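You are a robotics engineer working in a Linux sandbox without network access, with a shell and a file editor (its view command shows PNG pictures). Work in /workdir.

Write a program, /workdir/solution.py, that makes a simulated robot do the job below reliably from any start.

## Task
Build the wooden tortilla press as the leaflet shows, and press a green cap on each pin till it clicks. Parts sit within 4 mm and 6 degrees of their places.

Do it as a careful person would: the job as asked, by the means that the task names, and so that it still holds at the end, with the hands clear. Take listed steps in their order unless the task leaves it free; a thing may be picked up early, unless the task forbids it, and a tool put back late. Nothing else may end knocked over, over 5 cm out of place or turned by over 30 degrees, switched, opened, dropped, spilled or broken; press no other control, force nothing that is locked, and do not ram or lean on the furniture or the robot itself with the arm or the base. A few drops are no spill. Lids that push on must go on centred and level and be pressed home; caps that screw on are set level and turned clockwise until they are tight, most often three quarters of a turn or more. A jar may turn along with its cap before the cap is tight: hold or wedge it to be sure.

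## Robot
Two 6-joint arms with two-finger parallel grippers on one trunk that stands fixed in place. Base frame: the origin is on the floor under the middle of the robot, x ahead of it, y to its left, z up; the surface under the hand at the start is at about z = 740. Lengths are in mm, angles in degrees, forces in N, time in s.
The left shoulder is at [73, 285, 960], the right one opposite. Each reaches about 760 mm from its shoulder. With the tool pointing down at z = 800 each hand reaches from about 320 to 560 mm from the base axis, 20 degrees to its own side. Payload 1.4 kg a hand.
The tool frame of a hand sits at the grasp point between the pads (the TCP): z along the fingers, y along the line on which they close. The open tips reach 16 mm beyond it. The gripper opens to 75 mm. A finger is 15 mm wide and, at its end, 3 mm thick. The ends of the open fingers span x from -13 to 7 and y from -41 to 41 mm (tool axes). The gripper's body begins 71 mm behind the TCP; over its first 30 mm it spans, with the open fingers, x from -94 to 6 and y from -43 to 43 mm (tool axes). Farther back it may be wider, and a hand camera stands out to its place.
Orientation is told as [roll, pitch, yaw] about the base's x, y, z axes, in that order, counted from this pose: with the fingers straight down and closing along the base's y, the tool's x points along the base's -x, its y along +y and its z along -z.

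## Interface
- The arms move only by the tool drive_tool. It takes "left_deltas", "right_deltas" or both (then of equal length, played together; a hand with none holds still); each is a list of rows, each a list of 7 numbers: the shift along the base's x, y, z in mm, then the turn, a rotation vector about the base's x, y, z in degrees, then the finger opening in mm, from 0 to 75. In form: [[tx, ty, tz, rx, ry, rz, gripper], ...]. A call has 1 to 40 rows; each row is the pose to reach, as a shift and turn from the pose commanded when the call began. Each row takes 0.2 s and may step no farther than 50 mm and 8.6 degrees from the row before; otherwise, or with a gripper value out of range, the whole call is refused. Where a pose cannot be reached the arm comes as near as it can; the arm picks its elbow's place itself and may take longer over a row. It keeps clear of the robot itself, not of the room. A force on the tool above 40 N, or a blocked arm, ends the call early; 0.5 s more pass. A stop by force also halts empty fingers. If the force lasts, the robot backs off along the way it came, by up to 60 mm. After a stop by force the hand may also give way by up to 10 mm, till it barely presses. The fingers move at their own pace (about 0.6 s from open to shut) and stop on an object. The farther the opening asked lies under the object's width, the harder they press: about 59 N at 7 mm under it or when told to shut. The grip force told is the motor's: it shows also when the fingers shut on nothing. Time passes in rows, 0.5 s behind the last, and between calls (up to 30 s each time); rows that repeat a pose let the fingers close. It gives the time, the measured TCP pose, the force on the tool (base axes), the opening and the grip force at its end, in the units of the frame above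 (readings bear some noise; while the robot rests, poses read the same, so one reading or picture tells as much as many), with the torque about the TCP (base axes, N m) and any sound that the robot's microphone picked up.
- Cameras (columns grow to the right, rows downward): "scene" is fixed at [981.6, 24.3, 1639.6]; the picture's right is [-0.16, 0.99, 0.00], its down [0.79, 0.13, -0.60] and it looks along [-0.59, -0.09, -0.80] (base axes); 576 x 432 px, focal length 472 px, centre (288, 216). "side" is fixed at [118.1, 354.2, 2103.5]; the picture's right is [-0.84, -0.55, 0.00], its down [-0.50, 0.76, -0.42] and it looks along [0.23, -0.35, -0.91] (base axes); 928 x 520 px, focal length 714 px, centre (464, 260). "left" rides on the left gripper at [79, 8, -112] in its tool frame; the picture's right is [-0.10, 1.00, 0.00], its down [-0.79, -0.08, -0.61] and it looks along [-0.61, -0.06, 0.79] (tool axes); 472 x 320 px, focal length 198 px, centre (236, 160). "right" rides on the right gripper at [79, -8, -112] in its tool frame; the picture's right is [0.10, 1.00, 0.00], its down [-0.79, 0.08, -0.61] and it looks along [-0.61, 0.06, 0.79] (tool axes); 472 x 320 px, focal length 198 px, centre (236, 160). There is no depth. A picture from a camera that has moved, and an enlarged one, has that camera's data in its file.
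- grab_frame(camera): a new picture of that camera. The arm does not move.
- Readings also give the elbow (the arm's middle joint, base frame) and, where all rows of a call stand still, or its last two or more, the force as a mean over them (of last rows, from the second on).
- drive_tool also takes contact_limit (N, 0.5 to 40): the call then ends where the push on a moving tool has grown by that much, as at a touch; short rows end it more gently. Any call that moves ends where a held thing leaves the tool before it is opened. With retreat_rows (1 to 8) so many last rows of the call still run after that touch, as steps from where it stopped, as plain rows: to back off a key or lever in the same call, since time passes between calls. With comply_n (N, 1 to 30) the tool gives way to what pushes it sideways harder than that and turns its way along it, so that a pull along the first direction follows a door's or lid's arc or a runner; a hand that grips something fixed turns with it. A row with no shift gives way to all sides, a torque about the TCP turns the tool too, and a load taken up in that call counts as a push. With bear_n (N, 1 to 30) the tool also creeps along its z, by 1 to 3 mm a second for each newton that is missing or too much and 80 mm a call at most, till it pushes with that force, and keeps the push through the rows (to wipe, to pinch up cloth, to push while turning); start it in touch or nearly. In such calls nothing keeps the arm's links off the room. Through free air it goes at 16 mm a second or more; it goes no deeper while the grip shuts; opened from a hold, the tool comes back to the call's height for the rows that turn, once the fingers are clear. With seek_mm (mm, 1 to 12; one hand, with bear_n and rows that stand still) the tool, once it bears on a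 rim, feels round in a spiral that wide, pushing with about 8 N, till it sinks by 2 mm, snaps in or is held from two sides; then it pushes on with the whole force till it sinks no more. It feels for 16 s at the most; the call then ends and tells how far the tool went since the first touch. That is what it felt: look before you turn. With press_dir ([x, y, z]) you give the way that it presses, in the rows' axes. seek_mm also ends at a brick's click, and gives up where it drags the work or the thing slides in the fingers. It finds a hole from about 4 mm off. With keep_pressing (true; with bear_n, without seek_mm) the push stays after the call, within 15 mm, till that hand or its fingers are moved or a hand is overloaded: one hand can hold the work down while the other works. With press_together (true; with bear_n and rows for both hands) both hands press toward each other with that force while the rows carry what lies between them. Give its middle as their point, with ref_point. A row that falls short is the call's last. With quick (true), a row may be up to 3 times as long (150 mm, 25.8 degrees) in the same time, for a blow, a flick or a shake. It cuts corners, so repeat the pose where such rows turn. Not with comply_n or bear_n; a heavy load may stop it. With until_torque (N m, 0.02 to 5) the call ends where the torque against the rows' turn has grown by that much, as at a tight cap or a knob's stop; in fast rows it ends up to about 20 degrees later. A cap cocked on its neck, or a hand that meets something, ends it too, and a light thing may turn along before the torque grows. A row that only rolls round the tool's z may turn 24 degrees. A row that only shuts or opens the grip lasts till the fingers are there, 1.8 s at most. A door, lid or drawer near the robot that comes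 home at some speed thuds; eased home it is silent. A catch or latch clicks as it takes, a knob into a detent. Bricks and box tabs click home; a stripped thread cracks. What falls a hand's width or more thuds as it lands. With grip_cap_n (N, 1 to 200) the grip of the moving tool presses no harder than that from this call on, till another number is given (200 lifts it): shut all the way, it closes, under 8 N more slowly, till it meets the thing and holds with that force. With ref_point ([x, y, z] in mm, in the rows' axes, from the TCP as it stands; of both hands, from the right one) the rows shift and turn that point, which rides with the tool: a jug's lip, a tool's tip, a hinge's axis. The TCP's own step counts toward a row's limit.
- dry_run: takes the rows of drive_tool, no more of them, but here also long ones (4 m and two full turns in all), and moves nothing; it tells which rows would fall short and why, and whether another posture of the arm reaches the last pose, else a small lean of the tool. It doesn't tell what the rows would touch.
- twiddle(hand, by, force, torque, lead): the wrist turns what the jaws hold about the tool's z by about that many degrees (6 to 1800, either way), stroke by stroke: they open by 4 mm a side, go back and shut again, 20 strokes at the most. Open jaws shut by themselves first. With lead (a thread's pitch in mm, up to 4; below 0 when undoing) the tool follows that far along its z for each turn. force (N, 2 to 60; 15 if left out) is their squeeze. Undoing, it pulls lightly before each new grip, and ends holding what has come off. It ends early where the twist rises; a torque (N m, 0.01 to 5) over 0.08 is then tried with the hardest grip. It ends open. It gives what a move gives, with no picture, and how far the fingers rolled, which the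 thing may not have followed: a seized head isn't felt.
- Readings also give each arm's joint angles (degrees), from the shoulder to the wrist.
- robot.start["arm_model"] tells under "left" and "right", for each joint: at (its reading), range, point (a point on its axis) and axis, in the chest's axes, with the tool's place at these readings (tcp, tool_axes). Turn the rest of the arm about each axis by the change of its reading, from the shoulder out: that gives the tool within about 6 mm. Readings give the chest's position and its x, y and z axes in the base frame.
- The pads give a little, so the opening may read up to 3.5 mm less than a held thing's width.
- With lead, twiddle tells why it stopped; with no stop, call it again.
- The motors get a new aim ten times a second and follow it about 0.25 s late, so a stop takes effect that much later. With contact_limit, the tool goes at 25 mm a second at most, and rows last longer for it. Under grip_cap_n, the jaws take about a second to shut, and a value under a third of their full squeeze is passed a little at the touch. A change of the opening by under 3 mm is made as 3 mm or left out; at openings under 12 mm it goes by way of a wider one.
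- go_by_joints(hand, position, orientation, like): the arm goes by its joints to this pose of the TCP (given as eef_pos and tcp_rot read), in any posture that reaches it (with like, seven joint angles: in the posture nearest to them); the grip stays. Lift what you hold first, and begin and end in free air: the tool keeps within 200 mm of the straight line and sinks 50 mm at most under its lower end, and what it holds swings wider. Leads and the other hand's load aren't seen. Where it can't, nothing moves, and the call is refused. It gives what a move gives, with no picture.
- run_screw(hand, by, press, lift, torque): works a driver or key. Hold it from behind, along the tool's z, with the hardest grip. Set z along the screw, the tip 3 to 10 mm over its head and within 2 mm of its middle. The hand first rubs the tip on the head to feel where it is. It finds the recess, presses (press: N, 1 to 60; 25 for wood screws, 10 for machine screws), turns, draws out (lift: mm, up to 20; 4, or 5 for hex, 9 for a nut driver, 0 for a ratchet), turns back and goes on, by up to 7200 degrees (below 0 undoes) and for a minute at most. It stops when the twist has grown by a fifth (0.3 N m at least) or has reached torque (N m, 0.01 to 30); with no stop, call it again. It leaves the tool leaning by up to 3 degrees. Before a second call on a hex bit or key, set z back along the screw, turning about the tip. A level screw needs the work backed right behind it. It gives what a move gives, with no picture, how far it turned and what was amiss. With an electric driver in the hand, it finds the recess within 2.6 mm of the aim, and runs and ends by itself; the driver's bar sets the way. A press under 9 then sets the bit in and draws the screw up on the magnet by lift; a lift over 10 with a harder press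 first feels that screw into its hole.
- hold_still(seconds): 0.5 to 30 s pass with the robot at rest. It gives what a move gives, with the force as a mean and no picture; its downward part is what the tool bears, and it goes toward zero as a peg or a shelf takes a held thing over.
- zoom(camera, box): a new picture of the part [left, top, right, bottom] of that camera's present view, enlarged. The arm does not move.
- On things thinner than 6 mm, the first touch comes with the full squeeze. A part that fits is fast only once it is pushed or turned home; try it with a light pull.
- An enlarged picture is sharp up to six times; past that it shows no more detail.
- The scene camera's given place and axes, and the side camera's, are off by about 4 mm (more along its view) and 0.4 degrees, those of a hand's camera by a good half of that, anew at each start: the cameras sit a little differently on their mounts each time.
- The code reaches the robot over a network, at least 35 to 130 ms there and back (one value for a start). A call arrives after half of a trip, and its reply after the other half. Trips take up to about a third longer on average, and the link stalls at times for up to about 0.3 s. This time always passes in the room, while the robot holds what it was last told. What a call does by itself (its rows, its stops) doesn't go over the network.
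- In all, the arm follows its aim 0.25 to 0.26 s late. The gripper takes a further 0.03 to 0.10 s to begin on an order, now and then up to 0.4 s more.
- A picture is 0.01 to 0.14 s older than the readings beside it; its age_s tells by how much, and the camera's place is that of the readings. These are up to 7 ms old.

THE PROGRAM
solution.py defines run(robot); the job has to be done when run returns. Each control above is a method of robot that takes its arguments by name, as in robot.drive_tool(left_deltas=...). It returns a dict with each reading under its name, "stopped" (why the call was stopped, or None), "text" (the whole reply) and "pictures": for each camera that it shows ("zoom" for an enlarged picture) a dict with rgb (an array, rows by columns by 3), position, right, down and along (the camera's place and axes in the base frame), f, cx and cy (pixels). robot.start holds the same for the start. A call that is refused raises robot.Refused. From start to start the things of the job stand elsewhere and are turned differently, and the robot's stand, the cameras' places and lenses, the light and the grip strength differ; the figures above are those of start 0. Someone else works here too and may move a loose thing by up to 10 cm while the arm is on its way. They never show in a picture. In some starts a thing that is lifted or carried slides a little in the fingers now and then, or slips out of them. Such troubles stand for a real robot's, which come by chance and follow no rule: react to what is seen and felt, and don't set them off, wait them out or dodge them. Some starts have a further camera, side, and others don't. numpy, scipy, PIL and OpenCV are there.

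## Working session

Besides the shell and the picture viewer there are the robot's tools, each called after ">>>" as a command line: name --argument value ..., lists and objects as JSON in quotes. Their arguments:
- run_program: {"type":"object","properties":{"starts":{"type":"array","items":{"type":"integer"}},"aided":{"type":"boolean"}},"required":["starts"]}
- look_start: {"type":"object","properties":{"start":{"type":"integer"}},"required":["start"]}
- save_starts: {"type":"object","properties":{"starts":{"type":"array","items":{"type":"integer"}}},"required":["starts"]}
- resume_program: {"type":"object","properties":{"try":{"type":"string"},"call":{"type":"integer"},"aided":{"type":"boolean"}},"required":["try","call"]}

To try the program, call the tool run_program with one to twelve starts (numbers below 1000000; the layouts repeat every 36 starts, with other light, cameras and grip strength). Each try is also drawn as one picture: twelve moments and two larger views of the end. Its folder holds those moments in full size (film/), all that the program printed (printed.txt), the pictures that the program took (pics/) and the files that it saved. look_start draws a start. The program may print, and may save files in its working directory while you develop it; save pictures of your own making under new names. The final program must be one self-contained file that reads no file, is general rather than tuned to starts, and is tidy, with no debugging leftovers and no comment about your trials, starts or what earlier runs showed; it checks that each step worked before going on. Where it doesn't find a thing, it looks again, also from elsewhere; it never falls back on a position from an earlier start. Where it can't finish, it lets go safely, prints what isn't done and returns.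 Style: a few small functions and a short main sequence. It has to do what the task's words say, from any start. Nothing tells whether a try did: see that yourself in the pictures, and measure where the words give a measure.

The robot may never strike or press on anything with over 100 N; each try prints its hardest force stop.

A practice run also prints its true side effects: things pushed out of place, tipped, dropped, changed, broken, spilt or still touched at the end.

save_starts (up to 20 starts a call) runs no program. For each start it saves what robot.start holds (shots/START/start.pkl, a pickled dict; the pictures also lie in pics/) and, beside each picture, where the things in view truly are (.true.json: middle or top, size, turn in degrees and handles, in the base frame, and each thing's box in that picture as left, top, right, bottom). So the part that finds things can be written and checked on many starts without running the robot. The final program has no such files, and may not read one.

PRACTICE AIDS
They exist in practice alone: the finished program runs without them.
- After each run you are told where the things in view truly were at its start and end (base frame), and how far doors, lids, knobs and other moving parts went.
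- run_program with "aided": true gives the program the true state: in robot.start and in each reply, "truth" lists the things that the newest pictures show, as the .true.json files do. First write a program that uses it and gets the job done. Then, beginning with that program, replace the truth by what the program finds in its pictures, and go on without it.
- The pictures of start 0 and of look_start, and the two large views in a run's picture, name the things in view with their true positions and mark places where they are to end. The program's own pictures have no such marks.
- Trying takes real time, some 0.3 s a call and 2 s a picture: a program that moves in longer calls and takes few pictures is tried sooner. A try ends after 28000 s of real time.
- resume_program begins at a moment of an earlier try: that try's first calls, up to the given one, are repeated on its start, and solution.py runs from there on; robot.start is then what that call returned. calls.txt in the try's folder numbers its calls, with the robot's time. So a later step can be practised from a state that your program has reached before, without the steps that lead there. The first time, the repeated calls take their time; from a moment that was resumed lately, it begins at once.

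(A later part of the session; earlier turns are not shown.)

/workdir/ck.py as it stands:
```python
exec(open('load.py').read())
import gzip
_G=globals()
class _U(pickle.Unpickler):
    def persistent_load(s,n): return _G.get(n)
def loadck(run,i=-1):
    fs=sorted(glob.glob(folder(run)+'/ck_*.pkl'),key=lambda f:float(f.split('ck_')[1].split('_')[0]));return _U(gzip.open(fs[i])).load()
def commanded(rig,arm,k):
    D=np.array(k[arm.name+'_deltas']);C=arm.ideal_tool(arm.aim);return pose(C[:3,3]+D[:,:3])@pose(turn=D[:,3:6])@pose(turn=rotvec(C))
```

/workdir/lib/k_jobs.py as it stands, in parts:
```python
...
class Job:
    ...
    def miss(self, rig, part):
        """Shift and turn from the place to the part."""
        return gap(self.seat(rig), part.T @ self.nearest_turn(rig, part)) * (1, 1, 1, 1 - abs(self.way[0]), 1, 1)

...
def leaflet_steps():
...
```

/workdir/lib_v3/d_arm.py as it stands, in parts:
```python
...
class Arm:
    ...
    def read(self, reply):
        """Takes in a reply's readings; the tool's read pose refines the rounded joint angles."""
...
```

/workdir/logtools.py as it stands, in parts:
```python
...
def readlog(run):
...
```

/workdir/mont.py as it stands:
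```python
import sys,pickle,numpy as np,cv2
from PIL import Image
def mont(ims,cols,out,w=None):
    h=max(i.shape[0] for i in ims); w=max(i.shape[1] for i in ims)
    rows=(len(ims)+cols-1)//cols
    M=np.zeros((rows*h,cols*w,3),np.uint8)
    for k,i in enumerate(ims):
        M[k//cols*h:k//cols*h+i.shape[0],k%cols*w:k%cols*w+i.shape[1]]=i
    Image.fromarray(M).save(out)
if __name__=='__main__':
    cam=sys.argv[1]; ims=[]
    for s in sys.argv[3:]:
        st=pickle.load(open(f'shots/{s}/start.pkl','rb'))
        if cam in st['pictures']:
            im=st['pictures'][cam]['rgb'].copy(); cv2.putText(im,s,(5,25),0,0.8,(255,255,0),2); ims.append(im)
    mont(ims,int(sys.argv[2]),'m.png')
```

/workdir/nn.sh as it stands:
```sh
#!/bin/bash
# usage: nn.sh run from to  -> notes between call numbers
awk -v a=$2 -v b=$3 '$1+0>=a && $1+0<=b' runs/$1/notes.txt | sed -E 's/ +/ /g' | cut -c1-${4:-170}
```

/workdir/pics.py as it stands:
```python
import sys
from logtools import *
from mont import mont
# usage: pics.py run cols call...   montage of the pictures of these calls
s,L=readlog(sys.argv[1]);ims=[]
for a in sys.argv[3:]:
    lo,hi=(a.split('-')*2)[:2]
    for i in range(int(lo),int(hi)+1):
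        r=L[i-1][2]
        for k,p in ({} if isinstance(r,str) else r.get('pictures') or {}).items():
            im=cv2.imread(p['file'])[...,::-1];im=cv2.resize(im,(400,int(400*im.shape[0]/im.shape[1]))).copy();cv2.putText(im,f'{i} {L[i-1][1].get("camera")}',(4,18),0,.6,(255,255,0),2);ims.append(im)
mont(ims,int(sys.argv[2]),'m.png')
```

```bash
cd /workdir; grep CHECKPOINT runs/029_start80/notes.txt; ./nn.sh 029_start80 200 560 130 | grep -v -E "^[0-9]+ (arrive|width)" | head -150
```

```text
96 CHECKPOINT tall post 136.0
138 CHECKPOINT short post 192.5
178 CHECKPOINT tall post 240.3
211 CHECKPOINT short post 282.8
980 CHECKPOINT lid 1004.8
1027 CHECKPOINT pin 1065.3
1131 CHECKPOINT lever 1159.6
1184 CHECKPOINT pin 1218.0
1276 CHECKPOINT cap 1346.6
1334 CHECKPOINT cap 1441.9
200 step [-0.1 -0.3 22.3 0. 0.2 -0.9]
201 step [ 0.6 1.3 18. 0.3 -0. -0. ]
202 step [ 0.1 1.1 9.6 0.3 -0.2 0. ]
203 step [-0.4 1.5 2.8 0.3 -0.2 0.1]
204 step [ 0.1 0.3 0.6 0.2 -0.1 -0.1]
204 sideways [-0.1 -0.3 -0.6]
210 confirm short post 0.85 276 [ 0.1 -0.5 -1.1 -0.6 -0.1 -0.6] [0.1 0.1 0.1 0.2 0.2 0.3]
210 miss short post [ 0. 0. 0.1 -0.4 -0.1 -0.6]
211 CHECKPOINT short post 282.8
211 JOB lid (0, 0, 28) 0
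211 plan lid 7.49 0 [(0, 0, 50), (11, 0, 50), (11, 1, 44), (1, 1, 44)] 4
216 confirm lid 0.87 484 [-0.1 -1.2 0.3 -0.1 0.3 0. ] [0.3 0.8 0.5 0.1 0.2 0.1]
219 STOPPED stopped in row 10 (left hand): the held thing left the tool; the commanded pose is now the measured one ['time: 299.9'
220 SETBACK stopped in row 10 (left hand): the held thing left the tool; the commanded pose is now the measured one
220 JOB lid (0, 0, 28) 1
229 lid [0. 0.2 0.3 0.8 0.8 0.8 0. 0. 0.8 0.6 0. 0.8 0. 0.6 0. 0.8 0. 0. 0. ] 0.0
229 plan lid 7.82 0 [(0, 0, 52), (31, 0, 52), (31, 1, 43), (1, 1, 43)] 6
233 confirm lid 0.86 441 [-0.3 -0.2 -0.4 -0.1 0.3 0. ] [0.3 0.7 0.5 0.1 0.2 0.1]
240 confirm lid 0.84 570 [ 0.4 2.3 -0.2 0.4 -0.2 0.2] [0.1 0.1 0.1 0.1 0.1 0.1]
240 plan lid 6.7 0 [(0, 0, 54), (31, 0, 54), (31, 1, 43), (1, 1, 43)] 8
245 confirm lid 0.85 640 [-0.4 1.5 -2.4 2.6 0.2 -0.2] [0.1 0.1 0.1 0.1 0.1 0.1]
254 confirm lid 0.86 591 [ 0.4 -0. -0. 0.4 -0.5 0. ] [0.2 0.1 0.1 0.1 0.1 0.1]
254 plan lid 3.62 0 [(0, 1, 43), (1, 1, 43)] 4
259 confirm lid 0.82 556 [ 0.4 0.1 0.2 0.1 -0.2 -0.1] [0.2 0.1 0.1 0.1 0.1 0.1]
268 confirm lid 0.8 606 [-0.3 -1.3 0.2 -0.1 0.7 0. ] [0.1 0.1 0.1 0.1 0.1 0.1]
268 plan lid 3.19 0 [(0, 1, 54), (1, 1, 54)] 2
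272 confirm lid 0.79 588 [-0.7 -0.1 0.6 0. 0.8 -0.1] [0.1 0.2 0.1 0. 0.1 0.1]
276 confirm lid 0.8 592 [-0.2 -0.2 0. 0.1 -0.2 0.3] [0.1 0.2 0.1 0. 0.1 0.1]
282 lined up True [ 0. -0.1 30.4 0.1 0.3 0.1] [ 0. -0. 0.]
286 confirm lid 0.81 530 [ 0. 0.2 0.2 0.1 -0.3 0.1] [0.1 0.2 0.1 0. 0.1 0.1]
286 step [-1.3 0.1 22.8 0. 0.2 0.7]
287 step [ 1.7 -0.9 17.6 0.2 -0.3 0.2]
288 step [ 1.3 -1.2 9.5 0.1 0. 0.1]
289 step [ 1.1 -1.4 3. 0.3 -0.1 -0.1]
290 step [ 1.1 -1.1 0.3 0.2 -0. -0.1]
293 confirm lid 0.82 427 [ 0.4 -0.4 -0.1 -0.1 -0.4 -0.1] [0.1 0.3 0.1 0.1 0.2 0.1]
293 sideways [-1.2 1.1 -0.6]
297 confirm lid 0.83 436 [ 0.5 -0.1 0. -0. -0.7 -0.1] [0.1 0.2 0.1 0.1 0.1 0.1]
304 lined up False [ 0.5 -1.8 2.9 -0.2 -0. -0.6] [0. 0. 0.]
305 step [ 1.2 -1.7 -0.5 -0.2 -0.4 0.1]
308 confirm lid 0.82 436 [ 0.6 -0.1 0. 0.1 -0.7 -0.2] [0.1 0.2 0.1 0.1 0.1 0.1]
308 sideways [-0.8 1.3 0.3]
312 confirm lid 0.83 440 [ 0. -0.1 0.1 -0. -0.1 0.1] [0.1 0.2 0.1 0.1 0.1 0.1]
319 lined up False [-0. -1. 3.2 0. 0.1 -0.1] [-0. 0. 0.]
320 step [ 0.6 -2.7 -0.3 -0.3 -0.1 -0. ]
323 confirm lid 0.83 437 [ 0.4 -0.5 0.2 0.1 -0.1 -0.1] [0.1 0.2 0.1 0.1 0.1 0.1]
323 sideways [-0.7 2.8 -1.1]
327 confirm lid 0.79 451 [ 0.2 -0.1 0.1 0. -0.2 -0.1] [0.1 0.2 0.1 0.1 0.1 0.1]
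334 lined up False [ 1.3 -2.3 5.9 -0.3 0.2 -0.4] [ 0. -0. 0.]
335 step [ 1.3 -4.5 -2. -0.8 -0.7 0.4]
338 confirm lid 0.8 423 [-0.3 1. -0.2 0.6 -0. 0.1] [0.1 0.3 0.1 0.1 0.1 0.1]
338 sideways [-0.4 3.6 -0.2]
342 confirm lid 0.8 445 [ 0.4 -0.6 0.3 -0.1 -0. -0.2] [0.1 0.2 0.1 0.1 0.1 0.1]
349 lined up False [ 0.5 -0.8 4.2 -0.2 0. -0.1] [-0. 0. 0.]
350 step [ 0.9 -4.3 -2.4 -0.8 -0.4 0.3]
353 confirm lid 0.82 407 [-0.4 1.5 -0.3 0.7 -0.1 0.3] [0.1 0.3 0.1 0.1 0.1 0.1]
353 sideways [-0.2 2.9 -0.1]
357 confirm lid 0.84 440 [ 0.3 -0.5 0.2 -0.1 -0.1 -0.1] [0.1 0.2 0.1 0.1 0.1 0. ]
364 lined up False [-0. -1.2 3.2 -0.2 0.1 0. ] [-0. -0. -0.]
365 step [ 0.9 -5.1 -2.2 -1. -0.3 0.1]
368 confirm lid 0.82 426 [-0.3 1.5 -0.4 0.9 0. 0.1] [0.1 0.2 0.1 0.1 0.1 0. ]
368 sideways [-0.2 3.6 -0.5]
372 confirm lid 0.79 455 [ 0.5 -0.9 0.5 -0.2 -0.2 -0.2] [0.1 0.2 0.1 0.1 0.1 0. ]
379 lined up False [ 0.3 -0.6 3.7 -0.1 0.1 -0.2] [0. 0. 0.]
380 step [-0.2 -5.2 -3.7 -1.1 -0.4 0.5]
383 confirm lid 0.76 408 [ 0.4 0.8 0.3 0.7 0.1 -0.4] [0.1 0.3 0.1 0.1 0.1 0.1]
383 sideways [-0.6 3.7 2.1]
387 confirm lid 0.78 413 [-0.4 -0.6 0. 0. -0.1 0.5] [0.1 0.2 0.1 0.1 0.1 0.1]
394 lined up False [-0.4 -1. 2.8 -0.1 0.4 -0.1] [0. 0. 0.]
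395 step [ 0.6 -4.8 -1.6 -0.9 -0.4 0.3]
398 confirm lid 0.79 414 [-0.1 0.8 -0.1 0.6 0. -0. ] [0.1 0.2 0.1 0.1 0.1 0.1]
398 sideways [-0.5 4. -0.9]
402 confirm lid 0.79 429 [ 0.2 -0.7 0.3 -0.1 -0.1 -0.1] [0.1 0.2 0.1 0.1 0.1 0. ]
407 lined up True [ 0.5 -0.5 3.9 -0.1 -0.1 0. ] [ 0. -0. 0.]
408 step [ 1.3 -4.9 -1.6 -1. -0.5 0.1]
411 confirm lid 0.8 413 [-0.2 1.2 -0. 0.7 0. 0. ] [0.1 0.2 0.1 0.1 0.1 0.1]
411 sideways [-0.7 3.5 -0.8]
415 confirm lid 0.83 433 [-0. -0.7 0.1 -0. 0.2 0. ] [0.1 0.2 0.1 0.1 0.1 0. ]
422 lined up False [ 1.5 -2.9 4.6 -0.2 0.3 -0.3] [0. 0. 0.]
423 step [ 1. -7.3 -3. -1.4 0.1 -0. ]
426 confirm lid 0.84 451 [-0.1 1.9 -0.3 1.1 0.1 0.1] [0.1 0.2 0.1 0.1 0.1 0. ]
426 sideways [-0.7 5.1 0.1]
430 confirm lid 0.83 451 [ 0. -1.5 0.5 -0.1 0. -0.1] [0.1 0.2 0.1 0.1 0.1 0. ]
433 lined up True [-0.4 -0.4 2.5 0. 0.2 0. ] [-0. -0. -0.]
434 step [ 1.2 -4.1 -2.2 -0.9 -0.5 0.3]
437 confirm lid 0.76 455 [ 0.2 1.3 -0. 0.5 -0.3 -0.1] [0.1 0.2 0.1 0.1 0.1 0. ]
437 sideways [-0.9 2.4 -0.1]
441 confirm lid 0.84 455 [-0.2 0.1 -0. -0. 0.2 0.1] [0.1 0.2 0.1 0.1 0.1 0. ]
448 lined up False [ 1.1 -2.7 2.9 0. 0.4 -0. ] [-0. 0. 0.]
449 step [ 1.8 -5.4 -1.8 -0.6 -0.4 0.1]
452 confirm lid 0.79 453 [-0.1 0.8 -0.5 0.3 -0.1 -0.2] [0.1 0.2 0.1 0.1 0.1 0. ]
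452 sideways [-1.1 3.3 0.8]
452 SETBACK the lid does not go in
452 JOB lid (0, 0, 28) 2
456 confirm lid 0.75 482 [-0.6 -0.4 -0.2 -0.3 1. 0.2] [0.1 0.1 0.1 0.1 0.1 0.1]
456 plan lid 3.22 0 [(0, 1, 54), (1, 1, 54)] 2
460 confirm lid 0.79 583 [ 0.6 -0.5 0.6 0.2 -0.8 -0. ] [0.1 0.1 0.1 0.1 0.1 0.1]
464 confirm lid 0.81 589 [ 0. -0.1 0. -0. 0.3 -0.2] [0.1 0.1 0.1 0.1 0.1 0.1]
471 lined up False [ 2.3 -1.4 32.2 0.5 -0.1 -0.1] [ 0. -0. 0.]
475 confirm lid 0.79 584 [-0.1 0.2 -0. 0.1 -0.1 0.1] [0.1 0.1 0.1 0.1 0.1 0.1]
475 step [ 1.2 -0.7 31.3 0.5 -0.2 0.2]
479 confirm lid 0.76 583 [-0.2 0.3 -0.2 0. 0.2 0.1] [0.1 0.1 0.1 0.1 0.1 0.1]
486 lined up False [ 1.1 -2.5 31.1 0.3 0.3 -0.1] [ 0. -0.2 0. ]
490 confirm lid 0.8 575 [ 0.2 -0.2 0.2 -0. -0.1 -0.1] [0.1 0.1 0.1 0.1 0.1 0.1]
490 step [ 3.8 -0.4 31.4 0.8 -0.4 0.1]
494 confirm lid 0.81 587 [-0.2 0.1 -0.2 0. 0.3 0.1] [0.1 0.1 0.1 0.1 0.1 0.1]
501 lined up False [ 1.9 -1.5 31.3 0.4 0. 0.4] [0.2 0.3 0. ]
505 confirm lid 0.81 576 [ 0.4 -0.3 0.3 -0. -0.5 -0.1] [0.1 0.1 0.1 0.1 0.1 0.1]
505 step [ 2.1 -1. 31.2 0.3 -0.4 0.2]
509 confirm lid 0.76 590 [ 0.1 0.1 -0. 0. -0.2 0.1] [0.1 0.1 0.1 0.1 0.1 0.1]
514 lined up True [ 0. -0.5 31.7 0.3 -0.2 0.3] [-0.5 -0.6 -0. ]
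518 confirm lid 0.77 587 [ 0. 0.1 -0. 0. -0. -0. ] [0.1 0.1 0.1 0.1 0.1 0.1]
518 step [ 1.4 -2.1 31.6 0.4 -0.3 0.2]
522 confirm lid 0.73 596 [ 0. -0.3 0. -0.1 0.1 -0.1] [0.1 0.1 0.1 0.1 0.1 0.1]
526 lined up True [ 1. 0.1 33.3 -0. -0. -0.2] [ 0.9 -0.2 0. ]
530 confirm lid 0.8 589 [-0.2 0.2 -0.1 0.1 0.2 0.1] [0.1 0.1 0.1 0.1 0.1 0.1]
530 step [ 2.9 0.6 31.3 0.3 -0.6 0.4]
534 confirm lid 0.79 591 [ 0. 0.1 0. 0. -0. 0. ] [0.1 0.1 0.1 0.1 0.1 0. ]
541 lined up False [ 2.1 0.4 31.4 0.2 -0.2 0.3] [-0.2 1.4 0. ]
545 confirm lid 0.77 589 [ 0.1 -0.1 0. 0. -0.1 0. ] [0.1 0.1 0.1 0.1 0.1 0.1]
545 step [ 2.1 0.7 31.6 0.3 -0.4 0.3]
549 confirm lid 0.73 582 [ 0.1 -0. 0. -0. -0.1 0. ] [0.1 0.1 0.1 0.1 0.1 0.1]
556 lined up False [ 1.7 -4.2 31.4 0.1 0.3 -0. ] [ 0.7 -3.1 0. ]
560 confirm lid 0.76 582 [ 0.2 -0.2 0.2 -0. -0.1 -0.1] [0.1 0.1 0.1 0.1 0.1 0.1]
560 step [ 3.3 -3.3 31.6 0.4 -0.5 0.4]
```

```bash
cd /workdir; ./nn.sh 029_start80 630 980 130 | grep -E "lined|step|sideways|SETBACK|miss|plan" | head -90; python3 pics.py 029_start80 3 515-518 527-530
```

```text
630 step [ 5. -3.7 31.7 0.5 -0.4 -0.2]
630 SETBACK the lid does not go in
633 plan lid 3.24 0 [(0, 1, 54), (1, 1, 54)] 2
648 lined up False [ 1.6 -1. 30.9 0.1 -0.2 0.3] [ 0. -0. 0.]
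652 step [ 1.5 -0.3 31.2 0.2 -0.2 0.2]
663 lined up False [ 0.6 -0.9 31.9 0.3 0.2 0.1] [-0.1 0.1 0. ]
667 step [ 3.9 -0.3 31.6 0.6 -0.6 0. ]
678 lined up False [ 0.8 -0.1 31.4 -0.1 0.4 -0.2] [0.9 0.2 0. ]
682 step [ 2.3 1.8 31.4 0.6 -0.4 0.8]
693 lined up False [ 1. -4.1 31.4 -0.3 0.1 0.5] [-0.9 -1. -0. ]
697 step [ 6.1 -1.9 31.4 0.3 -1.2 0.4]
708 lined up False [ 2.9 -0.7 31.1 0.1 -0.2 0.3] [1.7 0.2 0. ]
712 step [ 2.9 -0.5 31.8 0.8 0. 0.4]
723 lined up False [ 0.8 -0.2 32.5 0.6 0.5 0.3] [0.2 0.7 0. ]
727 step [ 1.3 -0.2 31.6 0.5 0.5 0.1]
734 lined up True [ 1.1 -0.7 31. 0.4 0.3 0.2] [ 0.7 -0.6 0. ]
738 step [ 4.9 -1.1 31.7 0.9 -0.2 0.4]
749 lined up False [ 1.4 -0.6 31.4 -0. 0.2 0.3] [-1.6 2.3 0. ]
753 step [ 2.1 -0.2 31.6 0. 0.1 0.3]
764 lined up False [-1.2 -1.3 31.4 -0. 0.4 0.3] [-0.8 -0.8 -0. ]
768 step [ 3. -1.5 31.8 0.5 -0.5 0.1]
775 lined up True [ 1. 1.6 31.9 -0.2 0. 0.1] [0.8 1.7 0. ]
779 step [ 3.9 2.6 31.6 0.3 -0.6 0.1]
790 lined up False [ 0.1 -1. 31.7 0.1 0.4 0.4] [-0.3 -0.2 -0. ]
794 step [ 3.6 -0.1 31.8 0.5 -0.4 0.3]
805 lined up False [ 0.5 0.4 31.8 0.4 0.2 0.2] [0. 0.6 0. ]
809 step [ 5.4 0.1 31.9 1. -0. 0.5]
809 SETBACK the lid does not go in
812 plan lid 3.24 0 [(0, 1, 54), (1, 1, 54)] 2
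827 lined up False [ 0.3 -3.6 31.6 -0.4 0.6 0.3] [ 0. -0. 0.]
831 step [ 1. -3.1 23.4 -0.5 1. 0.4]
835 step [ 2.2 -2.7 9.3 -0.1 0.6 -0.3]
836 step [ 3. -2.6 2.9 0.1 -0. -0.2]
847 lined up False [ 1.3 -1.6 4.8 0.2 -0.2 -0.1] [-0. -0. -0.]
848 step [ 1.2 -2. 0.6 -0.1 -0.2 -0.1]
851 sideways [-0.8 2.9 -1.3]
862 lined up False [ 0.6 -2.4 3.9 0.1 0.4 -0.1] [ 0. -0. 0.]
863 step [ 0.8 -3.4 0.9 -0.3 0.2 0. ]
866 sideways [-0.8 3.3 -1.7]
877 lined up False [ 0.1 -0.7 5.3 -0.3 0.3 -0.2] [0. 0. 0.]
878 step [ 1.2 -4.7 -0.6 -0.7 -0.5 0.4]
881 sideways [-0.5 2.9 -0.7]
892 lined up False [ 0.8 -4. 2.5 -0.1 0.6 -0.3] [-0. -0. -0.]
893 step [ 1.1 -7.3 -3.2 -1.1 0.2 -0.2]
896 sideways [-1. 5.5 0. ]
907 lined up False [-0. -0.7 2.6 0.1 0.4 -0.3] [ 0. -0. 0.]
908 step [-0.3 -6.3 -4.5 -1.5 -0.7 0.8]
911 sideways [-0.4 4.6 1.6]
922 lined up False [ 0.4 -0.9 1.8 0.2 0.5 0. ] [ 0. -0. 0.]
923 step [ 0.4 -4.5 -3.4 -0.8 0.2 0.2]
926 sideways [-0.5 3.4 0.7]
937 lined up False [ 0.3 -0.9 1.3 0.1 0.5 0.5] [0. 0. 0.]
938 step [-0.1 -4.5 -4.1 -1.1 0.3 0.1]
941 sideways [-0.5 3.9 1. ]
952 lined up False [ 0.4 -0.2 1.1 0.2 0.3 0.1] [-0. 0. 0.]
953 step [ 1.5 -4.8 -3.5 -0.8 0.5 -0.7]
956 sideways [-0.9 1.7 2.7]
963 miss lid [-0.2 -1.7 -2.1 -0.1 0. -0.7]
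963 miss lid [-0.2 -1.7 -2.1 -0.1 0. -0.7]
979 miss lid [-0.3 -1.3 -1.9 0.1 0.2 -0.6]
980 plan pin 5.16 0 [(0, 1, 5), (3, 1, 5)] 66
980 plan pin 5.01 0 [(0, 1, 5), (3, 1, 5)] 56
```

View /workdir/m.png

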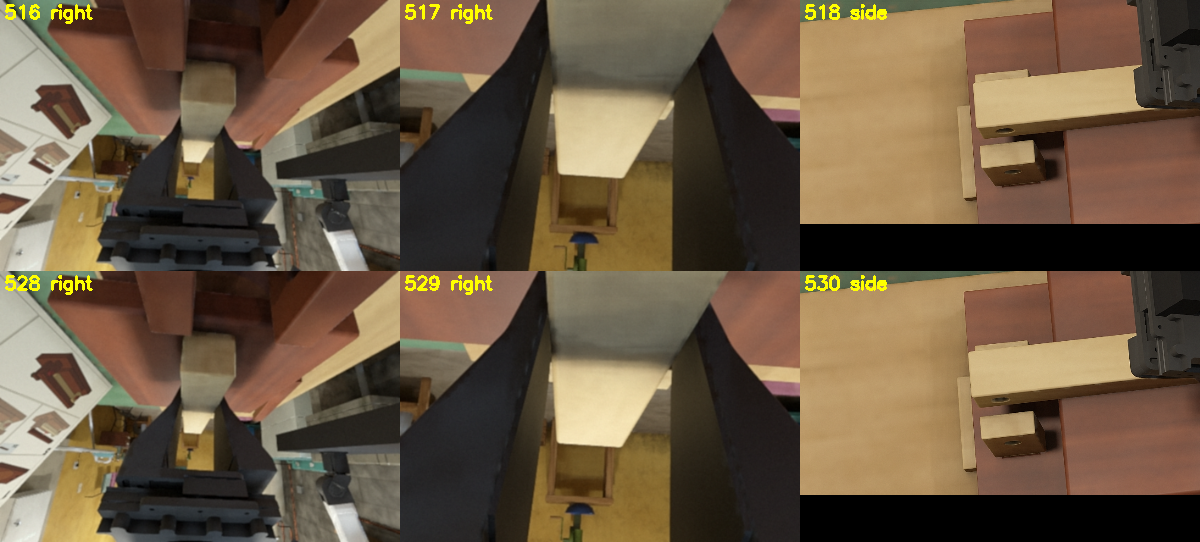

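```bash
cd /workdir; cat > t31.py <<'E'
exec(open('ck.py').read())
run=sys.argv[1];S,L=readlog(run);names=sys.argv[4].split(',');last=None
for i in range(int(sys.argv[2]),int(sys.argv[3]),int(sys.argv[5]) if len(sys.argv)>5 else 1):
    r=L[i-1][2]
    if isinstance(r,str) or not r.get('truth'): continue
    th=r['truth'];th=th['things'] if isinstance(th,dict) else th
    s=' | '.join(f"{t['name'][-5:]} {t['centre']} y{t['yaw']} t{t['tilt']}" for t in th if any(n in t['name'] for n in names))
    if s!=last and s: print(i,s)
    last=s or last
E
python3 t31.py 029_start80 440 1030 'short post,lid' | awk 'NR%6==1' | head -40; python3 - <<'E'
exec(open('/workdir/ck.py').read())
for i in (3,4,5):
    rig=loadck('029_start80',i)
    for j in leaflet_steps()[:4]:
        p=min([p for p in rig.parts if p.name==j.name],key=lambda p:norm(j.miss(rig,p)[:3]));print(i,j.name,j.place,j.miss(rig,p))
E
```

```text
440  post [470.0, 67.0, 793.0] y90.0 t0 |  post [515.0, 67.0, 794.0] y90.0 t2 | s lid [495.0, -23.0, 805.0] y-90.0 t1
457  post [470.0, 67.0, 793.0] y90.0 t0 |  post [514.0, 67.0, 793.0] y90.0 t0 | s lid [497.0, -26.0, 839.0] y-90.0 t0
476  post [470.0, 67.0, 793.0] y90.0 t0 |  post [514.0, 67.0, 793.0] y90.0 t0 | s lid [494.0, -22.0, 834.0] y-90.0 t1
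498  post [470.0, 67.0, 793.0] y90.0 t0 |  post [514.0, 67.0, 793.0] y90.0 t0 | s lid [495.0, -21.0, 834.0] y-90.0 t1
515  post [470.0, 67.0, 793.0] y90.0 t0 |  post [514.0, 67.0, 793.0] y90.0 t0 | s lid [495.0, -23.0, 834.0] y-90.0 t1
531  post [470.0, 67.0, 793.0] y90.0 t0 |  post [514.0, 67.0, 794.0] y90.0 t0 | s lid [497.0, -20.0, 834.0] y-90.0 t1
550  post [470.0, 67.0, 793.0] y90.0 t0 |  post [514.0, 67.0, 793.0] y90.0 t0 | s lid [497.0, -27.0, 834.0] y-90.0 t1
557  post [470.0, 67.0, 793.0] y90.0 t0 |  post [514.0, 67.0, 793.0] y90.0 t0 | s lid [497.0, -24.0, 834.0] y-90.0 t1
569  post [470.0, 67.0, 793.0] y90.0 t0 |  post [515.0, 67.0, 794.0] y90.0 t1 | s lid [498.0, -19.0, 833.0] y-89.0 t2
590  post [470.0, 67.0, 793.0] y90.0 t0 |  post [515.0, 67.0, 794.0] y90.0 t1 | s lid [495.0, -20.0, 834.0] y-90.0 t2
605  post [470.0, 67.0, 793.0] y90.0 t0 |  post [514.0, 67.0, 794.0] y90.0 t0 | s lid [496.0, -21.0, 834.0] y-90.0 t1
612  post [470.0, 67.0, 793.0] y90.0 t0 |  post [514.0, 67.0, 793.0] y90.0 t0 | s lid [497.0, -23.0, 834.0] y-90.0 t1
634  post [470.0, 67.0, 793.0] y90.0 t0 |  post [514.0, 67.0, 793.0] y90.0 t0 | s lid [495.0, -26.0, 837.0] y-90.0 t2
645  post [470.0, 67.0, 793.0] y90.0 t0 |  post [514.0, 67.0, 793.0] y90.0 t0 | s lid [495.0, -21.0, 834.0] y-90.0 t1
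672  post [470.0, 67.0, 793.0] y90.0 t0 |  post [514.0, 67.0, 793.0] y90.0 t0 | s lid [495.0, -23.0, 835.0] y-90.0 t2
687  post [470.0, 67.0, 793.0] y90.0 t0 |  post [514.0, 67.0, 793.0] y90.0 t0 | s lid [497.0, -24.0, 835.0] y-90.0 t1
694  post [470.0, 67.0, 793.0] y90.0 t0 |  post [514.0, 67.0, 793.0] y90.0 t0 | s lid [500.0, -23.0, 834.0] y-90.0 t0
705  post [470.0, 67.0, 793.0] y90.0 t0 |  post [514.0, 67.0, 794.0] y90.0 t1 | s lid [497.0, -21.0, 834.0] y-90.0 t1
728  post [470.0, 67.0, 793.0] y90.0 t0 |  post [514.0, 67.0, 793.0] y90.0 t0 | s lid [496.0, -20.0, 834.0] y-90.0 t2
743  post [470.0, 67.0, 793.0] y90.0 t0 |  post [514.0, 67.0, 794.0] y90.0 t1 | s lid [497.0, -21.0, 835.0] y-90.0 t1
754  post [470.0, 67.0, 793.0] y90.0 t0 |  post [514.0, 67.0, 794.0] y90.0 t0 | s lid [497.0, -20.0, 834.0] y-90.0 t0
765  post [470.0, 67.0, 793.0] y90.0 t0 |  post [514.0, 67.0, 794.0] y91.0 t1 | s lid [496.0, -22.0, 834.0] y-90.0 t1
775  post [470.0, 67.0, 793.0] y90.0 t0 |  post [514.0, 67.0, 793.0] y90.0 t0 | s lid [495.0, -20.0, 835.0] y-90.0 t1
787  post [470.0, 67.0, 793.0] y90.0 t0 |  post [514.0, 67.0, 793.0] y90.0 t0 | s lid [495.0, -24.0, 835.0] y-90.0 t2
801  post [470.0, 67.0, 793.0] y90.0 t0 |  post [514.0, 67.0, 793.0] y90.0 t0 | s lid [494.0, -20.0, 834.0] y-90.0 t2
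817  post [470.0, 67.0, 793.0] y90.0 t0 |  post [514.0, 67.0, 793.0] y90.0 t0 | s lid [498.0, -25.0, 835.0] y-91.0 t1
828  post [470.0, 67.0, 793.0] y90.0 t0 |  post [514.0, 67.0, 793.0] y90.0 t0 | s lid [493.0, -24.0, 827.0] y-90.0 t2
837  post [470.0, 67.0, 793.0] y90.0 t0 |  post [514.0, 67.0, 793.0] y90.0 t0 | s lid [492.0, -24.0, 806.0] y-90.0 t1
848  post [470.0, 67.0, 793.0] y90.0 t0 |  post [515.0, 67.0, 794.0] y90.0 t2 | s lid [494.0, -24.0, 804.0] y-90.0 t1
863  post [470.0, 67.0, 793.0] y90.0 t0 |  post [515.0, 67.0, 794.0] y90.0 t2 | s lid [494.0, -24.0, 805.0] y-90.0 t1
882  post [470.0, 67.0, 793.0] y90.0 t0 |  post [515.0, 67.0, 794.0] y90.0 t2 | s lid [495.0, -23.0, 805.0] y-90.0 t1
901  post [470.0, 67.0, 793.0] y90.0 t0 |  post [515.0, 67.0, 794.0] y90.0 t2 | s lid [494.0, -23.0, 806.0] y-90.0 t1
923  post [470.0, 67.0, 793.0] y90.0 t0 |  post [515.0, 67.0, 794.0] y90.0 t1 | s lid [495.0, -24.0, 803.0] y-90.0 t0
936  post [470.0, 67.0, 793.0] y90.0 t0 |  post [515.0, 67.0, 794.0] y90.0 t2 | s lid [495.0, -22.0, 805.0] y-90.0 t0
953  post [470.0, 67.0, 793.0] y90.0 t0 |  post [515.0, 67.0, 794.0] y90.0 t2 | s lid [493.0, -23.0, 803.0] y-91.0 t0
1014  post [471.0, 67.0, 794.0] y90.0 t1 |  post [515.0, 67.0, 794.0] y90.0 t2 | s lid [493.0, -23.0, 803.0] y-91.0 t0
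1021  post [470.0, 67.0, 793.0] y90.0 t0 |  post [515.0, 67.0, 794.0] y90.0 t2 | s lid [493.0, -23.0, 803.0] y-91.0 t0
3 tall post (21.8, -112, 54.1) [-0.03  0.34  0.34 -0.02 -0.01  0.23]
3 short post (21.8, 112, 41.5) [ 0.16  0.18  0.16 -0.03 -0.08 -0.04]
3 tall post (-21.8, -112, 54.1) [ 0.08  0.08  0.5  -0.16 -0.15  0.07]
3 short post (-21.8, 112, 41.5) [ 0.04  0.02  0.06 -0.37 -0.14 -0.64]
4 tall post (21.8, -112, 54.1) [-0.03  0.34  0.34 -0.02 -0.01  0.23]
4 short post (21.8, 112, 41.5) [ 4.09  1.3   1.61  2.6  -4.61 -0.88]
4 tall post (-21.8, -112, 54.1) [ 0.08  0.08  0.5  -0.16 -0.15  0.07]
4 short post (-21.8, 112, 41.5) [-0.6  -0.11  0.98  0.24  0.21  0.17]
5 tall post (21.8, -112, 54.1) [-0.03  0.34  0.34 -0.02 -0.01  0.23]
5 short post (21.8, 112, 41.5) [ 2.57  0.23  0.51  1.44 -1.21 -0.31]
5 tall post (-21.8, -112, 54.1) [ 0.08  0.08  0.5  -0.16 -0.15  0.07]
5 short post (-21.8, 112, 41.5) [ 1.34  0.2  -0.24 -0.21  1.9   0.09]
```

```bash
cd /workdir; ./nn.sh 029_start85 455 730 120 | grep -v -E "^[0-9]+ confirm .* 0.(7[2-9]|8[0-9]?) " | head -70; python3 t31.py 029_start85 470 700 'tall post,lever' | awk 'NR%5==1' | head -30
```

```text
455 step [-9.1 1. -0.8 0.1 0.2 0.2]
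456 step [-1.8 0.9 -0.6 0.1 0.2 0.2]
457 step [ 0.8 0.9 -0.6 0.2 0.1 0.3]
457 sideways [-0.8 -1.1 0.1]
464 miss pin [-0.1 -0.4 -0.7 -0. -0.4 -0.6]
465 CHECKPOINT pin 504.7
465 JOB lever (0, 11.5, 86) 0
465 plan lever 4.02 0 [(0, 0, 67), (2, 0, 67)] 2
471 arrive [-0. -0.4 -0.4 -0.2 0.2 -0.4]
472 width 27.7
476 confirm lever 0.34 378 [-0.2 0.4 -3.6 -0.6 -0. -0. ] [0.2 2.2 0.4 0.3 1. 0.2]
476 again lever 0.5 406 [ 1.2 4.6 6.6 16. -2.8 -3.9] [0.3 0.3 0.4 0.2 0.4 0.5 0.2 0.3 0.3 0.4 0.4 0.4 0.4 0.3 0.2 0.3 0.
476 SETBACK the lever is not where it should be
476 JOB lever (0, 11.5, 86) 1
479 again lever 0.45 395 [ 6.5 -20. 45.7 3.5 -0.8 5.5] [0.3 0.4 0.5 0.4 0.4 0.4 0.3 0.3 0.5 0.4 0.5 0.4 0.5 0.5 0.4 0.4 
479 plan lever 3.45 0 [(0, 0, 108), (2, 0, 108)] 2
480 STOPPED stopped in row 1 (left hand): the held thing left the tool; the commanded pose is now the measured one ['tim
481 SETBACK stopped in row 1 (left hand): the held thing left the tool; the commanded pose is now the measured one
481 JOB lever (0, 11.5, 86) 2
490 lever [0. 0.2 0.3 0.8 0.7 0.8 0. 0. 0. 0. 0.6 0.5 0. 0.5 0.5 0.8 0.7 0.8 0.7] 0.71
490 plan lever 4.23 0 [(0, 0, 3), (1, 0, 3)] 2
497 arrive [ 0.2 -0.3 -0.7 -0.2 -0.1 0.2]
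498 width 27.7
502 plan lever 3.51 0 [(0, 0, 108), (1, 0, 108)] 2
515 lined up True [-0.2 0.2 33.3 0.2 0.1 -0.2] [ 0. -0. 0.]
520 step [-0.4 -0.8 30.3 -0. 0.5 -0.4]
525 step [ 0.5 -1.1 30.7 -0.2 0.1 -0.4]
530 confirm lever 0.61 635 [-0.2 -0.4 0. -0.5 0.2 -0.3] [0.1 0.4 0.2 0.1 0.3 0.1]
530 again lever 0.8 614 [ 0.1 1.7 -2.5 -0.2 0.6 -0.6] [0.6 0.8 0.7 0.8 0.7 0.8 0.7 0.6 0.5 0.8 0.7 0.7]
537 lined up False [ 0.3 0.4 31.2 0.3 0.1 0.3] [-0. -0.1 -0. ]
542 step [ 3.7 -1.7 30.6 0.2 -0.7 0.9]
553 lined up True [-0.2 0.4 32.7 -0.1 0.3 0.4] [0.3 0.1 0. ]
558 step [-0.4 -0.3 30.9 -0.3 0.1 -0.2]
570 lined up False [-0.8 -0.3 31.6 0.3 0.6 0. ] [-0.9 0.2 0. ]
575 step [-0.6 0.9 27.1 0.4 1. 0.4]
579 step [-1.1 0.3 16.1 -0.2 0.2 -0.1]
580 step [ 0.5 0.5 11.1 -0. -0.3 0.2]
581 step [-1. 1.1 3.1 0.2 -0. 0.1]
582 step [-1.2 1.1 2.5 0.2 0. 0.1]
588 lined up True [ 0.2 -0.1 6.5 0.1 0.1 0.2] [-0. -0. -0.]
589 step [ 0.3 3.7 -0.6 1.4 0.1 -0. ]
592 sideways [ 0.8 -2.9 0.7]
598 lined up True [-0.4 -0.2 3.5 0.2 0. -0.2] [-0. 0. 0.]
599 step [-1.2 3.9 -0.3 1.2 0.1 -0. ]
602 sideways [ 1.3 -4. 1.2]
613 lined up False [-1.5 2.6 0.9 1.1 0.4 0. ] [ 0. -0. 0.]
614 step [-2.1 5.9 -3.7 2.2 0.1 -0.1]
617 sideways [ 2.1 -8.1 3.7]
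628 lined up False [-0.2 4.7 -1.5 1.3 -0.6 0.2] [-0. 0. 0.]
631 sideways [-0.6 -5.6 0.3]
642 lined up False [-0.2 1.2 3.2 0.1 -0.3 0.6] [ 0. -0. 0.]
643 step [-2.1 4.6 -4. 1.6 0.6 -0.1]
646 sideways [ 2.6 -4.8 4.8]
657 lined up False [-0.1 3.2 -2.6 1.2 0.3 -0.2] [ 0. -0. 0.]
660 sideways [-0.1 -3. 1.7]
671 lined up False [-0.2 2. 0.5 1.1 0.1 -0. ] [0. 0. 0.]
674 sideways [ 0. -2.3 -1.8]
685 lined up False [-0.1 1. 7.3 0.1 0.1 0.3] [-0. -0. -0.]
686 step [-2.2 6.9 -3.2 2.1 0.2 0.2]
689 sideways [ 3.1 -6.9 3.4]
689 SETBACK the lever does not go in
689 JOB lever (0, 11.5, 86) 3
693 plan lever 3.57 0 [(0, 0, 108), (1, 0, 108)] 2
710 lined up False [ 0.7 -0.7 30.1 -0.4 -0.3 -0.5] [ 0. -0. 0.]
715 step [-0.1 0.1 25.3 -0.2 0.3 -0.3]
720 step [ 0. 0.3 18.3 -0. -0.3 0. ]
721 step [ 0.3 1.2 10.9 0. -0. 0.2]
722 step [ 1.2 -0. 3.6 0.1 0. 0.1]
723 step [ 0.4 0.6 -0.5 0.1 0. 0.1]
726 sideways [ 0.1 -0.3 0.3]
470  post [514.0, 42.0, 806.0] y90.0 t0 |  post [471.0, 43.0, 806.0] y-90.0 t0 | lever [279.0, 283.0, 764.0] y-91.0 t0
503  post [514.0, 42.0, 806.0] y90.0 t0 |  post [471.0, 43.0, 806.0] y-90.0 t0 | lever [493.0, 169.0, 880.0] y-90.0 t0
513  post [514.0, 42.0, 806.0] y90.0 t0 |  post [471.0, 43.0, 806.0] y-90.0 t0 | lever [493.0, 166.0, 870.0] y-90.0 t0
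521  post [514.0, 42.0, 806.0] y90.0 t0 |  post [471.0, 42.0, 806.0] y-90.0 t1 | lever [494.0, 165.0, 868.0] y-91.0 t0
532  post [514.0, 42.0, 806.0] y90.0 t0 |  post [470.0, 43.0, 806.0] y-90.0 t0 | lever [497.0, 164.0, 880.0] y-89.0 t2
538  post [514.0, 42.0, 806.0] y90.0 t0 |  post [470.0, 43.0, 806.0] y-90.0 t0 | lever [494.0, 164.0, 869.0] y-89.0 t1
550  post [514.0, 42.0, 806.0] y90.0 t0 |  post [470.0, 43.0, 806.0] y-90.0 t0 | lever [491.0, 165.0, 872.0] y-90.0 t0
560  post [514.0, 42.0, 806.0] y90.0 t0 |  post [470.0, 43.0, 806.0] y-90.0 t0 | lever [492.0, 166.0, 873.0] y-90.0 t0
569  post [514.0, 42.0, 806.0] y90.0 t0 |  post [470.0, 43.0, 806.0] y-90.0 t0 | lever [492.0, 166.0, 870.0] y-90.0 t0
581  post [514.0, 42.0, 806.0] y90.0 t0 |  post [470.0, 43.0, 806.0] y-90.0 t0 | lever [491.0, 168.0, 842.0] y-90.0 t1
588  post [514.0, 42.0, 806.0] y90.0 t0 |  post [470.0, 43.0, 806.0] y-90.0 t0 | lever [491.0, 166.0, 843.0] y-90.0 t1
598  post [514.0, 42.0, 806.0] y90.0 t0 |  post [470.0, 43.0, 806.0] y-90.0 t0 | lever [492.0, 167.0, 842.0] y-90.0 t1
611  post [514.0, 42.0, 806.0] y90.0 t0 |  post [470.0, 43.0, 806.0] y-90.0 t0 | lever [492.0, 170.0, 842.0] y-90.0 t1
624  post [514.0, 42.0, 806.0] y90.0 t0 |  post [470.0, 43.0, 806.0] y-90.0 t0 | lever [491.0, 172.0, 841.0] y-89.0 t1
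637  post [514.0, 42.0, 806.0] y90.0 t0 |  post [470.0, 43.0, 806.0] y-90.0 t0 | lever [490.0, 165.0, 842.0] y-89.0 t1
651  post [514.0, 42.0, 806.0] y90.0 t0 |  post [470.0, 43.0, 806.0] y-89.0 t0 | lever [492.0, 168.0, 841.0] y-90.0 t2
679  post [514.0, 42.0, 806.0] y90.0 t0 |  post [470.0, 43.0, 806.0] y-89.0 t0 | lever [491.0, 167.0, 842.0] y-90.0 t1
690  post [514.0, 42.0, 806.0] y90.0 t0 |  post [470.0, 43.0, 806.0] y-90.0 t0 | lever [488.0, 172.0, 875.0] y-90.0 t2
```

```bash
cd /workdir; ./nn.sh 029_start89 300 345 150 | head -30; ./nn.sh 029_start89 690 895 130 | head -90
```

```text
305 lined up False [-1.4 -0.4 28.7 0.1 0.3 0.2] [-1.2 -0.9 -0. ]
306 step [-0.8 -1.2 22.6 0.1 0.3 -0.1]
307 step [ 0.1 -1.3 17.5 0. -0.2 -0.1]
308 step [ 0.3 -0.8 10.7 0. -0.4 -0. ]
309 step [-0.3 -0.8 1.5 0. -0.1 -0.1]
310 step [ 0. -1.2 0.7 0. -0.2 -0. ]
310 sideways [-0. 1.2 -0.7]
317 confirm short post 0.87 352 [ 0.4 1. -0.7 0. 0.1 0.3] [0.1 0.1 0.2 0.2 0.2 0.2]
317 miss short post [ 0.4 -0.3 0. 0.1 -0.1 0.2]
318 CHECKPOINT short post 400.4
318 JOB lid (0, 0, 28) 0
318 plan lid 6.32 0 [(0, 0, 16), (1, 0, 16)] 2
323 confirm lid 0.87 776 [ 0. 0.2 0.2 0.3 0.3 -0.1] [0.1 0.1 0.2 0.1 0.2 0.1]
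330 arrive [ 0.7 -1.1 0.3 1. -0.4 -0.6]
331 width 27.8
331 SETBACK out of the left arm's reach
331 JOB lid (0, 0, 28) 1
335 confirm lid 0.85 755 [ 0.9 0.4 -0. -0. -1.5 0.1] [0.1 0.6 0.1 0.1 0.1 0.1]
335 plan lid 7.05 0 [(0, 0, 54), (76, 0, 54), (76, 0, 26), (1, 0, 26)] 6
339 confirm lid 0.82 524 [ 0.1 0.5 0.3 -0. -0.2 -0.1] [0.1 0.3 0.1 0.1 0.1 0.1]
691 confirm cap 0.85 180 [ 1.1 -0.3 -0.1 -0. 0.4 0.4] [0.3 0.1 0.3 0.6 0.5 0.4]
691 plan cap 6.34 0 [(0, 1, 224), (5, 1, 224)] 2
692 brace left 2.92 [ 0.9 -0.1 -0.3] [ 0. 0.9 -0.4] [ 51.8 49.6 96.5 -30.9 131.8 39.9]
696 confirm pin 0.86 173 [-0.1 0.1 -0. -2.7 -1.1 0. ] [0.1 0.1 0.4 0.8 0.6 0.2]
701 width 20.0 [ 0.3 -0.5 -0.6 0.2 0. -1.2]
705 confirm cap 0.85 193 [-1.1 -0.1 1.2 -0.4 -0.5 -0.3] [0.1 0.1 0.2 0.6 0.5 0.5]
709 confirm cap 0.83 172 [-0.1 -0. -0.3 -0.2 1.2 -0.7] [0.1 0.1 0.1 0.6 0.5 0.4]
716 lined up False [15.3 0.4 -0.6 0.8 1.6 0.1] [ 0. 0. -0.]
717 step [12.2 -3. 0.4 -0.3 -1.2 1.1]
718 step [11.6 -3.8 0.2 -0.2 -1.2 1. ]
722 confirm cap 0.82 178 [-0.3 0. 0.2 -0. 0.2 -0. ] [0.2 0.1 0.1 0.5 0.5 0.3]
726 lined up True [13.8 0.6 0.2 -0.9 0.1 0.2] [-0. -0. 0.6]
727 step [12.2 0. 0.6 -0.9 0.4 0.4]
731 confirm cap 0.82 153 [ 0.1 -0.1 -0.2 0. -0.2 -0.1] [0.2 0.1 0.1 0.4 0.5 0.3]
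734 lined up True [13.7 0. 0.2 0.5 0.2 0.7] [-0. -0.3 0.3]
735 step [12.3 -0.1 0.3 0.5 0.6 1.1]
739 confirm cap 0.81 178 [ 0.2 0. -0. 0. 0.1 0.2] [0.1 0.1 0.1 0.4 0.5 0.3]
746 lined up False [14.3 -0. 0.8 -1.1 0.1 -0.6] [-0. -0.2 0. ]
747 step [12.5 -0.8 1.1 -1.2 0.6 0.2]
751 confirm cap 0.78 176 [-0.1 -0. -0.1 0. 0.2 -0.3] [0.1 0.1 0.1 0.4 0.5 0.3]
756 lined up True [13.9 0.2 -0.3 -0.2 0.3 -0.2] [0. 0.1 0.6]
757 step [12.2 -0.6 -0.6 -0.3 0.6 0.6]
761 confirm cap 0.79 162 [-0.1 0.1 0.1 0.2 0.3 -0.2] [0.1 0.1 0.1 0.4 0.5 0.3]
768 lined up False [14.8 -1.1 1.9 1.4 0.3 0.6] [-0. -1.8 0.2]
769 step [11.2 -1.7 1.4 1.4 1.1 0.6]
770 step [11.2 -2.5 3.9 -0.4 -1.4 1.4]
774 confirm cap 0.8 183 [ 0.3 -0. 0.1 -0. -1.2 0.5] [0.2 0.1 0.2 0.4 0.5 0.3]
781 lined up False [14.4 1.2 0.8 -0.9 -1.3 -0.6] [0. 0.1 1.4]
782 step [13.5 0.1 1.2 -1.1 -1.1 0.6]
786 confirm cap 0.74 189 [-1.2 -0. 0.6 0.1 2.2 -0.6] [0.2 0.1 0.2 0.4 0.5 0.3]
793 lined up False [16.5 0.1 -0. -1. 1.5 0.4] [-0. -0. -0.3]
794 step [11.6 -1.4 -0.2 -1.1 2.5 0. ]
795 step [11.6 -1.6 0.3 -1.1 2.5 0.5]
799 confirm cap 0.82 153 [ 0.9 0.1 -0.7 0.1 -2.1 -0.1] [0.2 0.1 0.1 0.4 0.5 0.3]
806 lined up False [14.2 2.4 -0.7 2.3 -1.5 0.3] [0. 1. 2.1]
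807 step [12.1 1.2 2.2 -0.1 -1.6 1.1]
808 step [11.6 0.4 1.6 -0.2 -1.5 1.3]
812 confirm cap 0.81 196 [ 0.2 -0.1 0.3 -0.1 -0.5 0.4] [0.1 0.1 0.1 0.4 0.5 0.3]
818 lined up True [13.3 0.7 0.2 -0.5 -0.3 0.6] [0. 0.2 1. ]
819 step [13. 0.5 0.5 -0.5 -0.2 0.7]
823 confirm cap 0.81 173 [-0.1 0.1 -0.1 0. 0.9 0. ] [0.1 0.1 0.1 0.4 0.5 0.3]
824 lined up True [15.2 0.4 1.3 -0.2 0.6 -0.7] [-0. -0.9 0.5]
825 step [12.7 0.2 0. -0.3 1.2 0.3]
826 step [12.4 -0.6 1.4 -0.2 1.3 1.3]
830 confirm cap 0.78 176 [-0.1 0.1 -0.1 -0. 1.5 -0.4] [0.1 0.1 0.1 0.4 0.5 0.3]
837 lined up False [16.1 -2. -1.7 0.3 1.2 -0.2] [ 0. 0.1 -1.8]
838 step [12.3 -2.4 -2. 0.6 2. 0.5]
839 step [12.7 -1.5 0.3 -0.4 -1.7 1.7]
839 SETBACK the cap does not go in
839 JOB cap (40.2, -112, 86.3) 1
847 confirm cap 0.85 219 [ 0.7 0. -0. 0.3 -2.9 1.7] [0.1 0.1 0.1 0.6 0.4 0.4]
847 plan cap 6.3 0 [(0, 1, 224), (5, 1, 224)] 2
848 brace left 2.68 [ 1. -0.1 -0.2] [ 0. 0.9 -0.4] [ 53. 53.4 97.6 -43.5 136.2 37.1]
852 confirm pin 0.86 189 [-2.4 0.1 1.6 -1.5 -3.5 0.9] [0.1 0.1 0.4 0.9 0.6 0.2]
855 width 20.2 [ 0.9 -0.7 0.5 0.3 0.4 0.3]
859 confirm cap 0.84 202 [-0.4 -0.2 0.3 -0.7 0.7 -1.5] [0.1 0.1 0.1 0.6 0.4 0.4]
863 confirm cap 0.81 181 [-0.4 0.1 -0. -0.1 1.7 -0.2] [0.1 0.1 0.1 0.5 0.5 0.3]
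870 lined up False [15.8 0.4 -0.5 1.1 1.5 -0.1] [ 0. 0. -0.]
871 step [12.1 -0.8 -0.6 0.9 2.2 0.4]
872 step [ 9.8 -0.5 0.3 1.3 2.8 0.4]
873 step [ 2.4 0.2 1. 0.3 0. -0.3]
873 sideways [-2.4 0.8 -0.7]
874 push 4.0 [ 0.5 -0.5 -0.2 0.4 0.3 -0.7] [1.7, -1.5, -0.4] [-5.7, 1.6, -0.2] False
875 push 6.0 [-0.2 -0.2 -0.3 0.5 0.5 -0.9] [7.1, 0.4, -0.3] [-8.3, 2.3, 1.1] False
876 push 8.0 [-0.8 0. -1. 0.9 0.4 -0.5] [12.8, -0.1, 0.6] [-9.3, 0.8, 0.5] False
877 push 10.0 [-1.6 -0.1 -0.8 0.9 0.5 -0.5] [10.1, 0.0, -0.5] [-9.0, 0.0, 1.0] False
878 push 12.0 [-1.6 -0.1 -0.8 0.9 0.4 -0.4] [13.1, -0.7, -0.4] [-10.4, 1.8, 1.3] False
879 TEXT ['heard: snap']
879 push 14.0 [-2.1 0.2 -0.9 0.9 0.5 -0.4] [12.7, -0.9, 1.6] [-7.6, 0.7, 0.0] True
880 push 6 [-1.2 0.2 -0.6 0.7 0.3 0. ] [1.0, -0.5, -0.2] [-2.4, 2.1, 1.2] True
890 confirm cap 0.84 235 [-0.8 0.3 0.1 1.1 1.3 -0.9] [0.1 0.1 0.1 0.6 0.4 0.4]
890 miss cap [-1.8 -0.1 0.1 0. 1.8 0.6]
891 CHECKPOINT cap 1082.9
895 END
```

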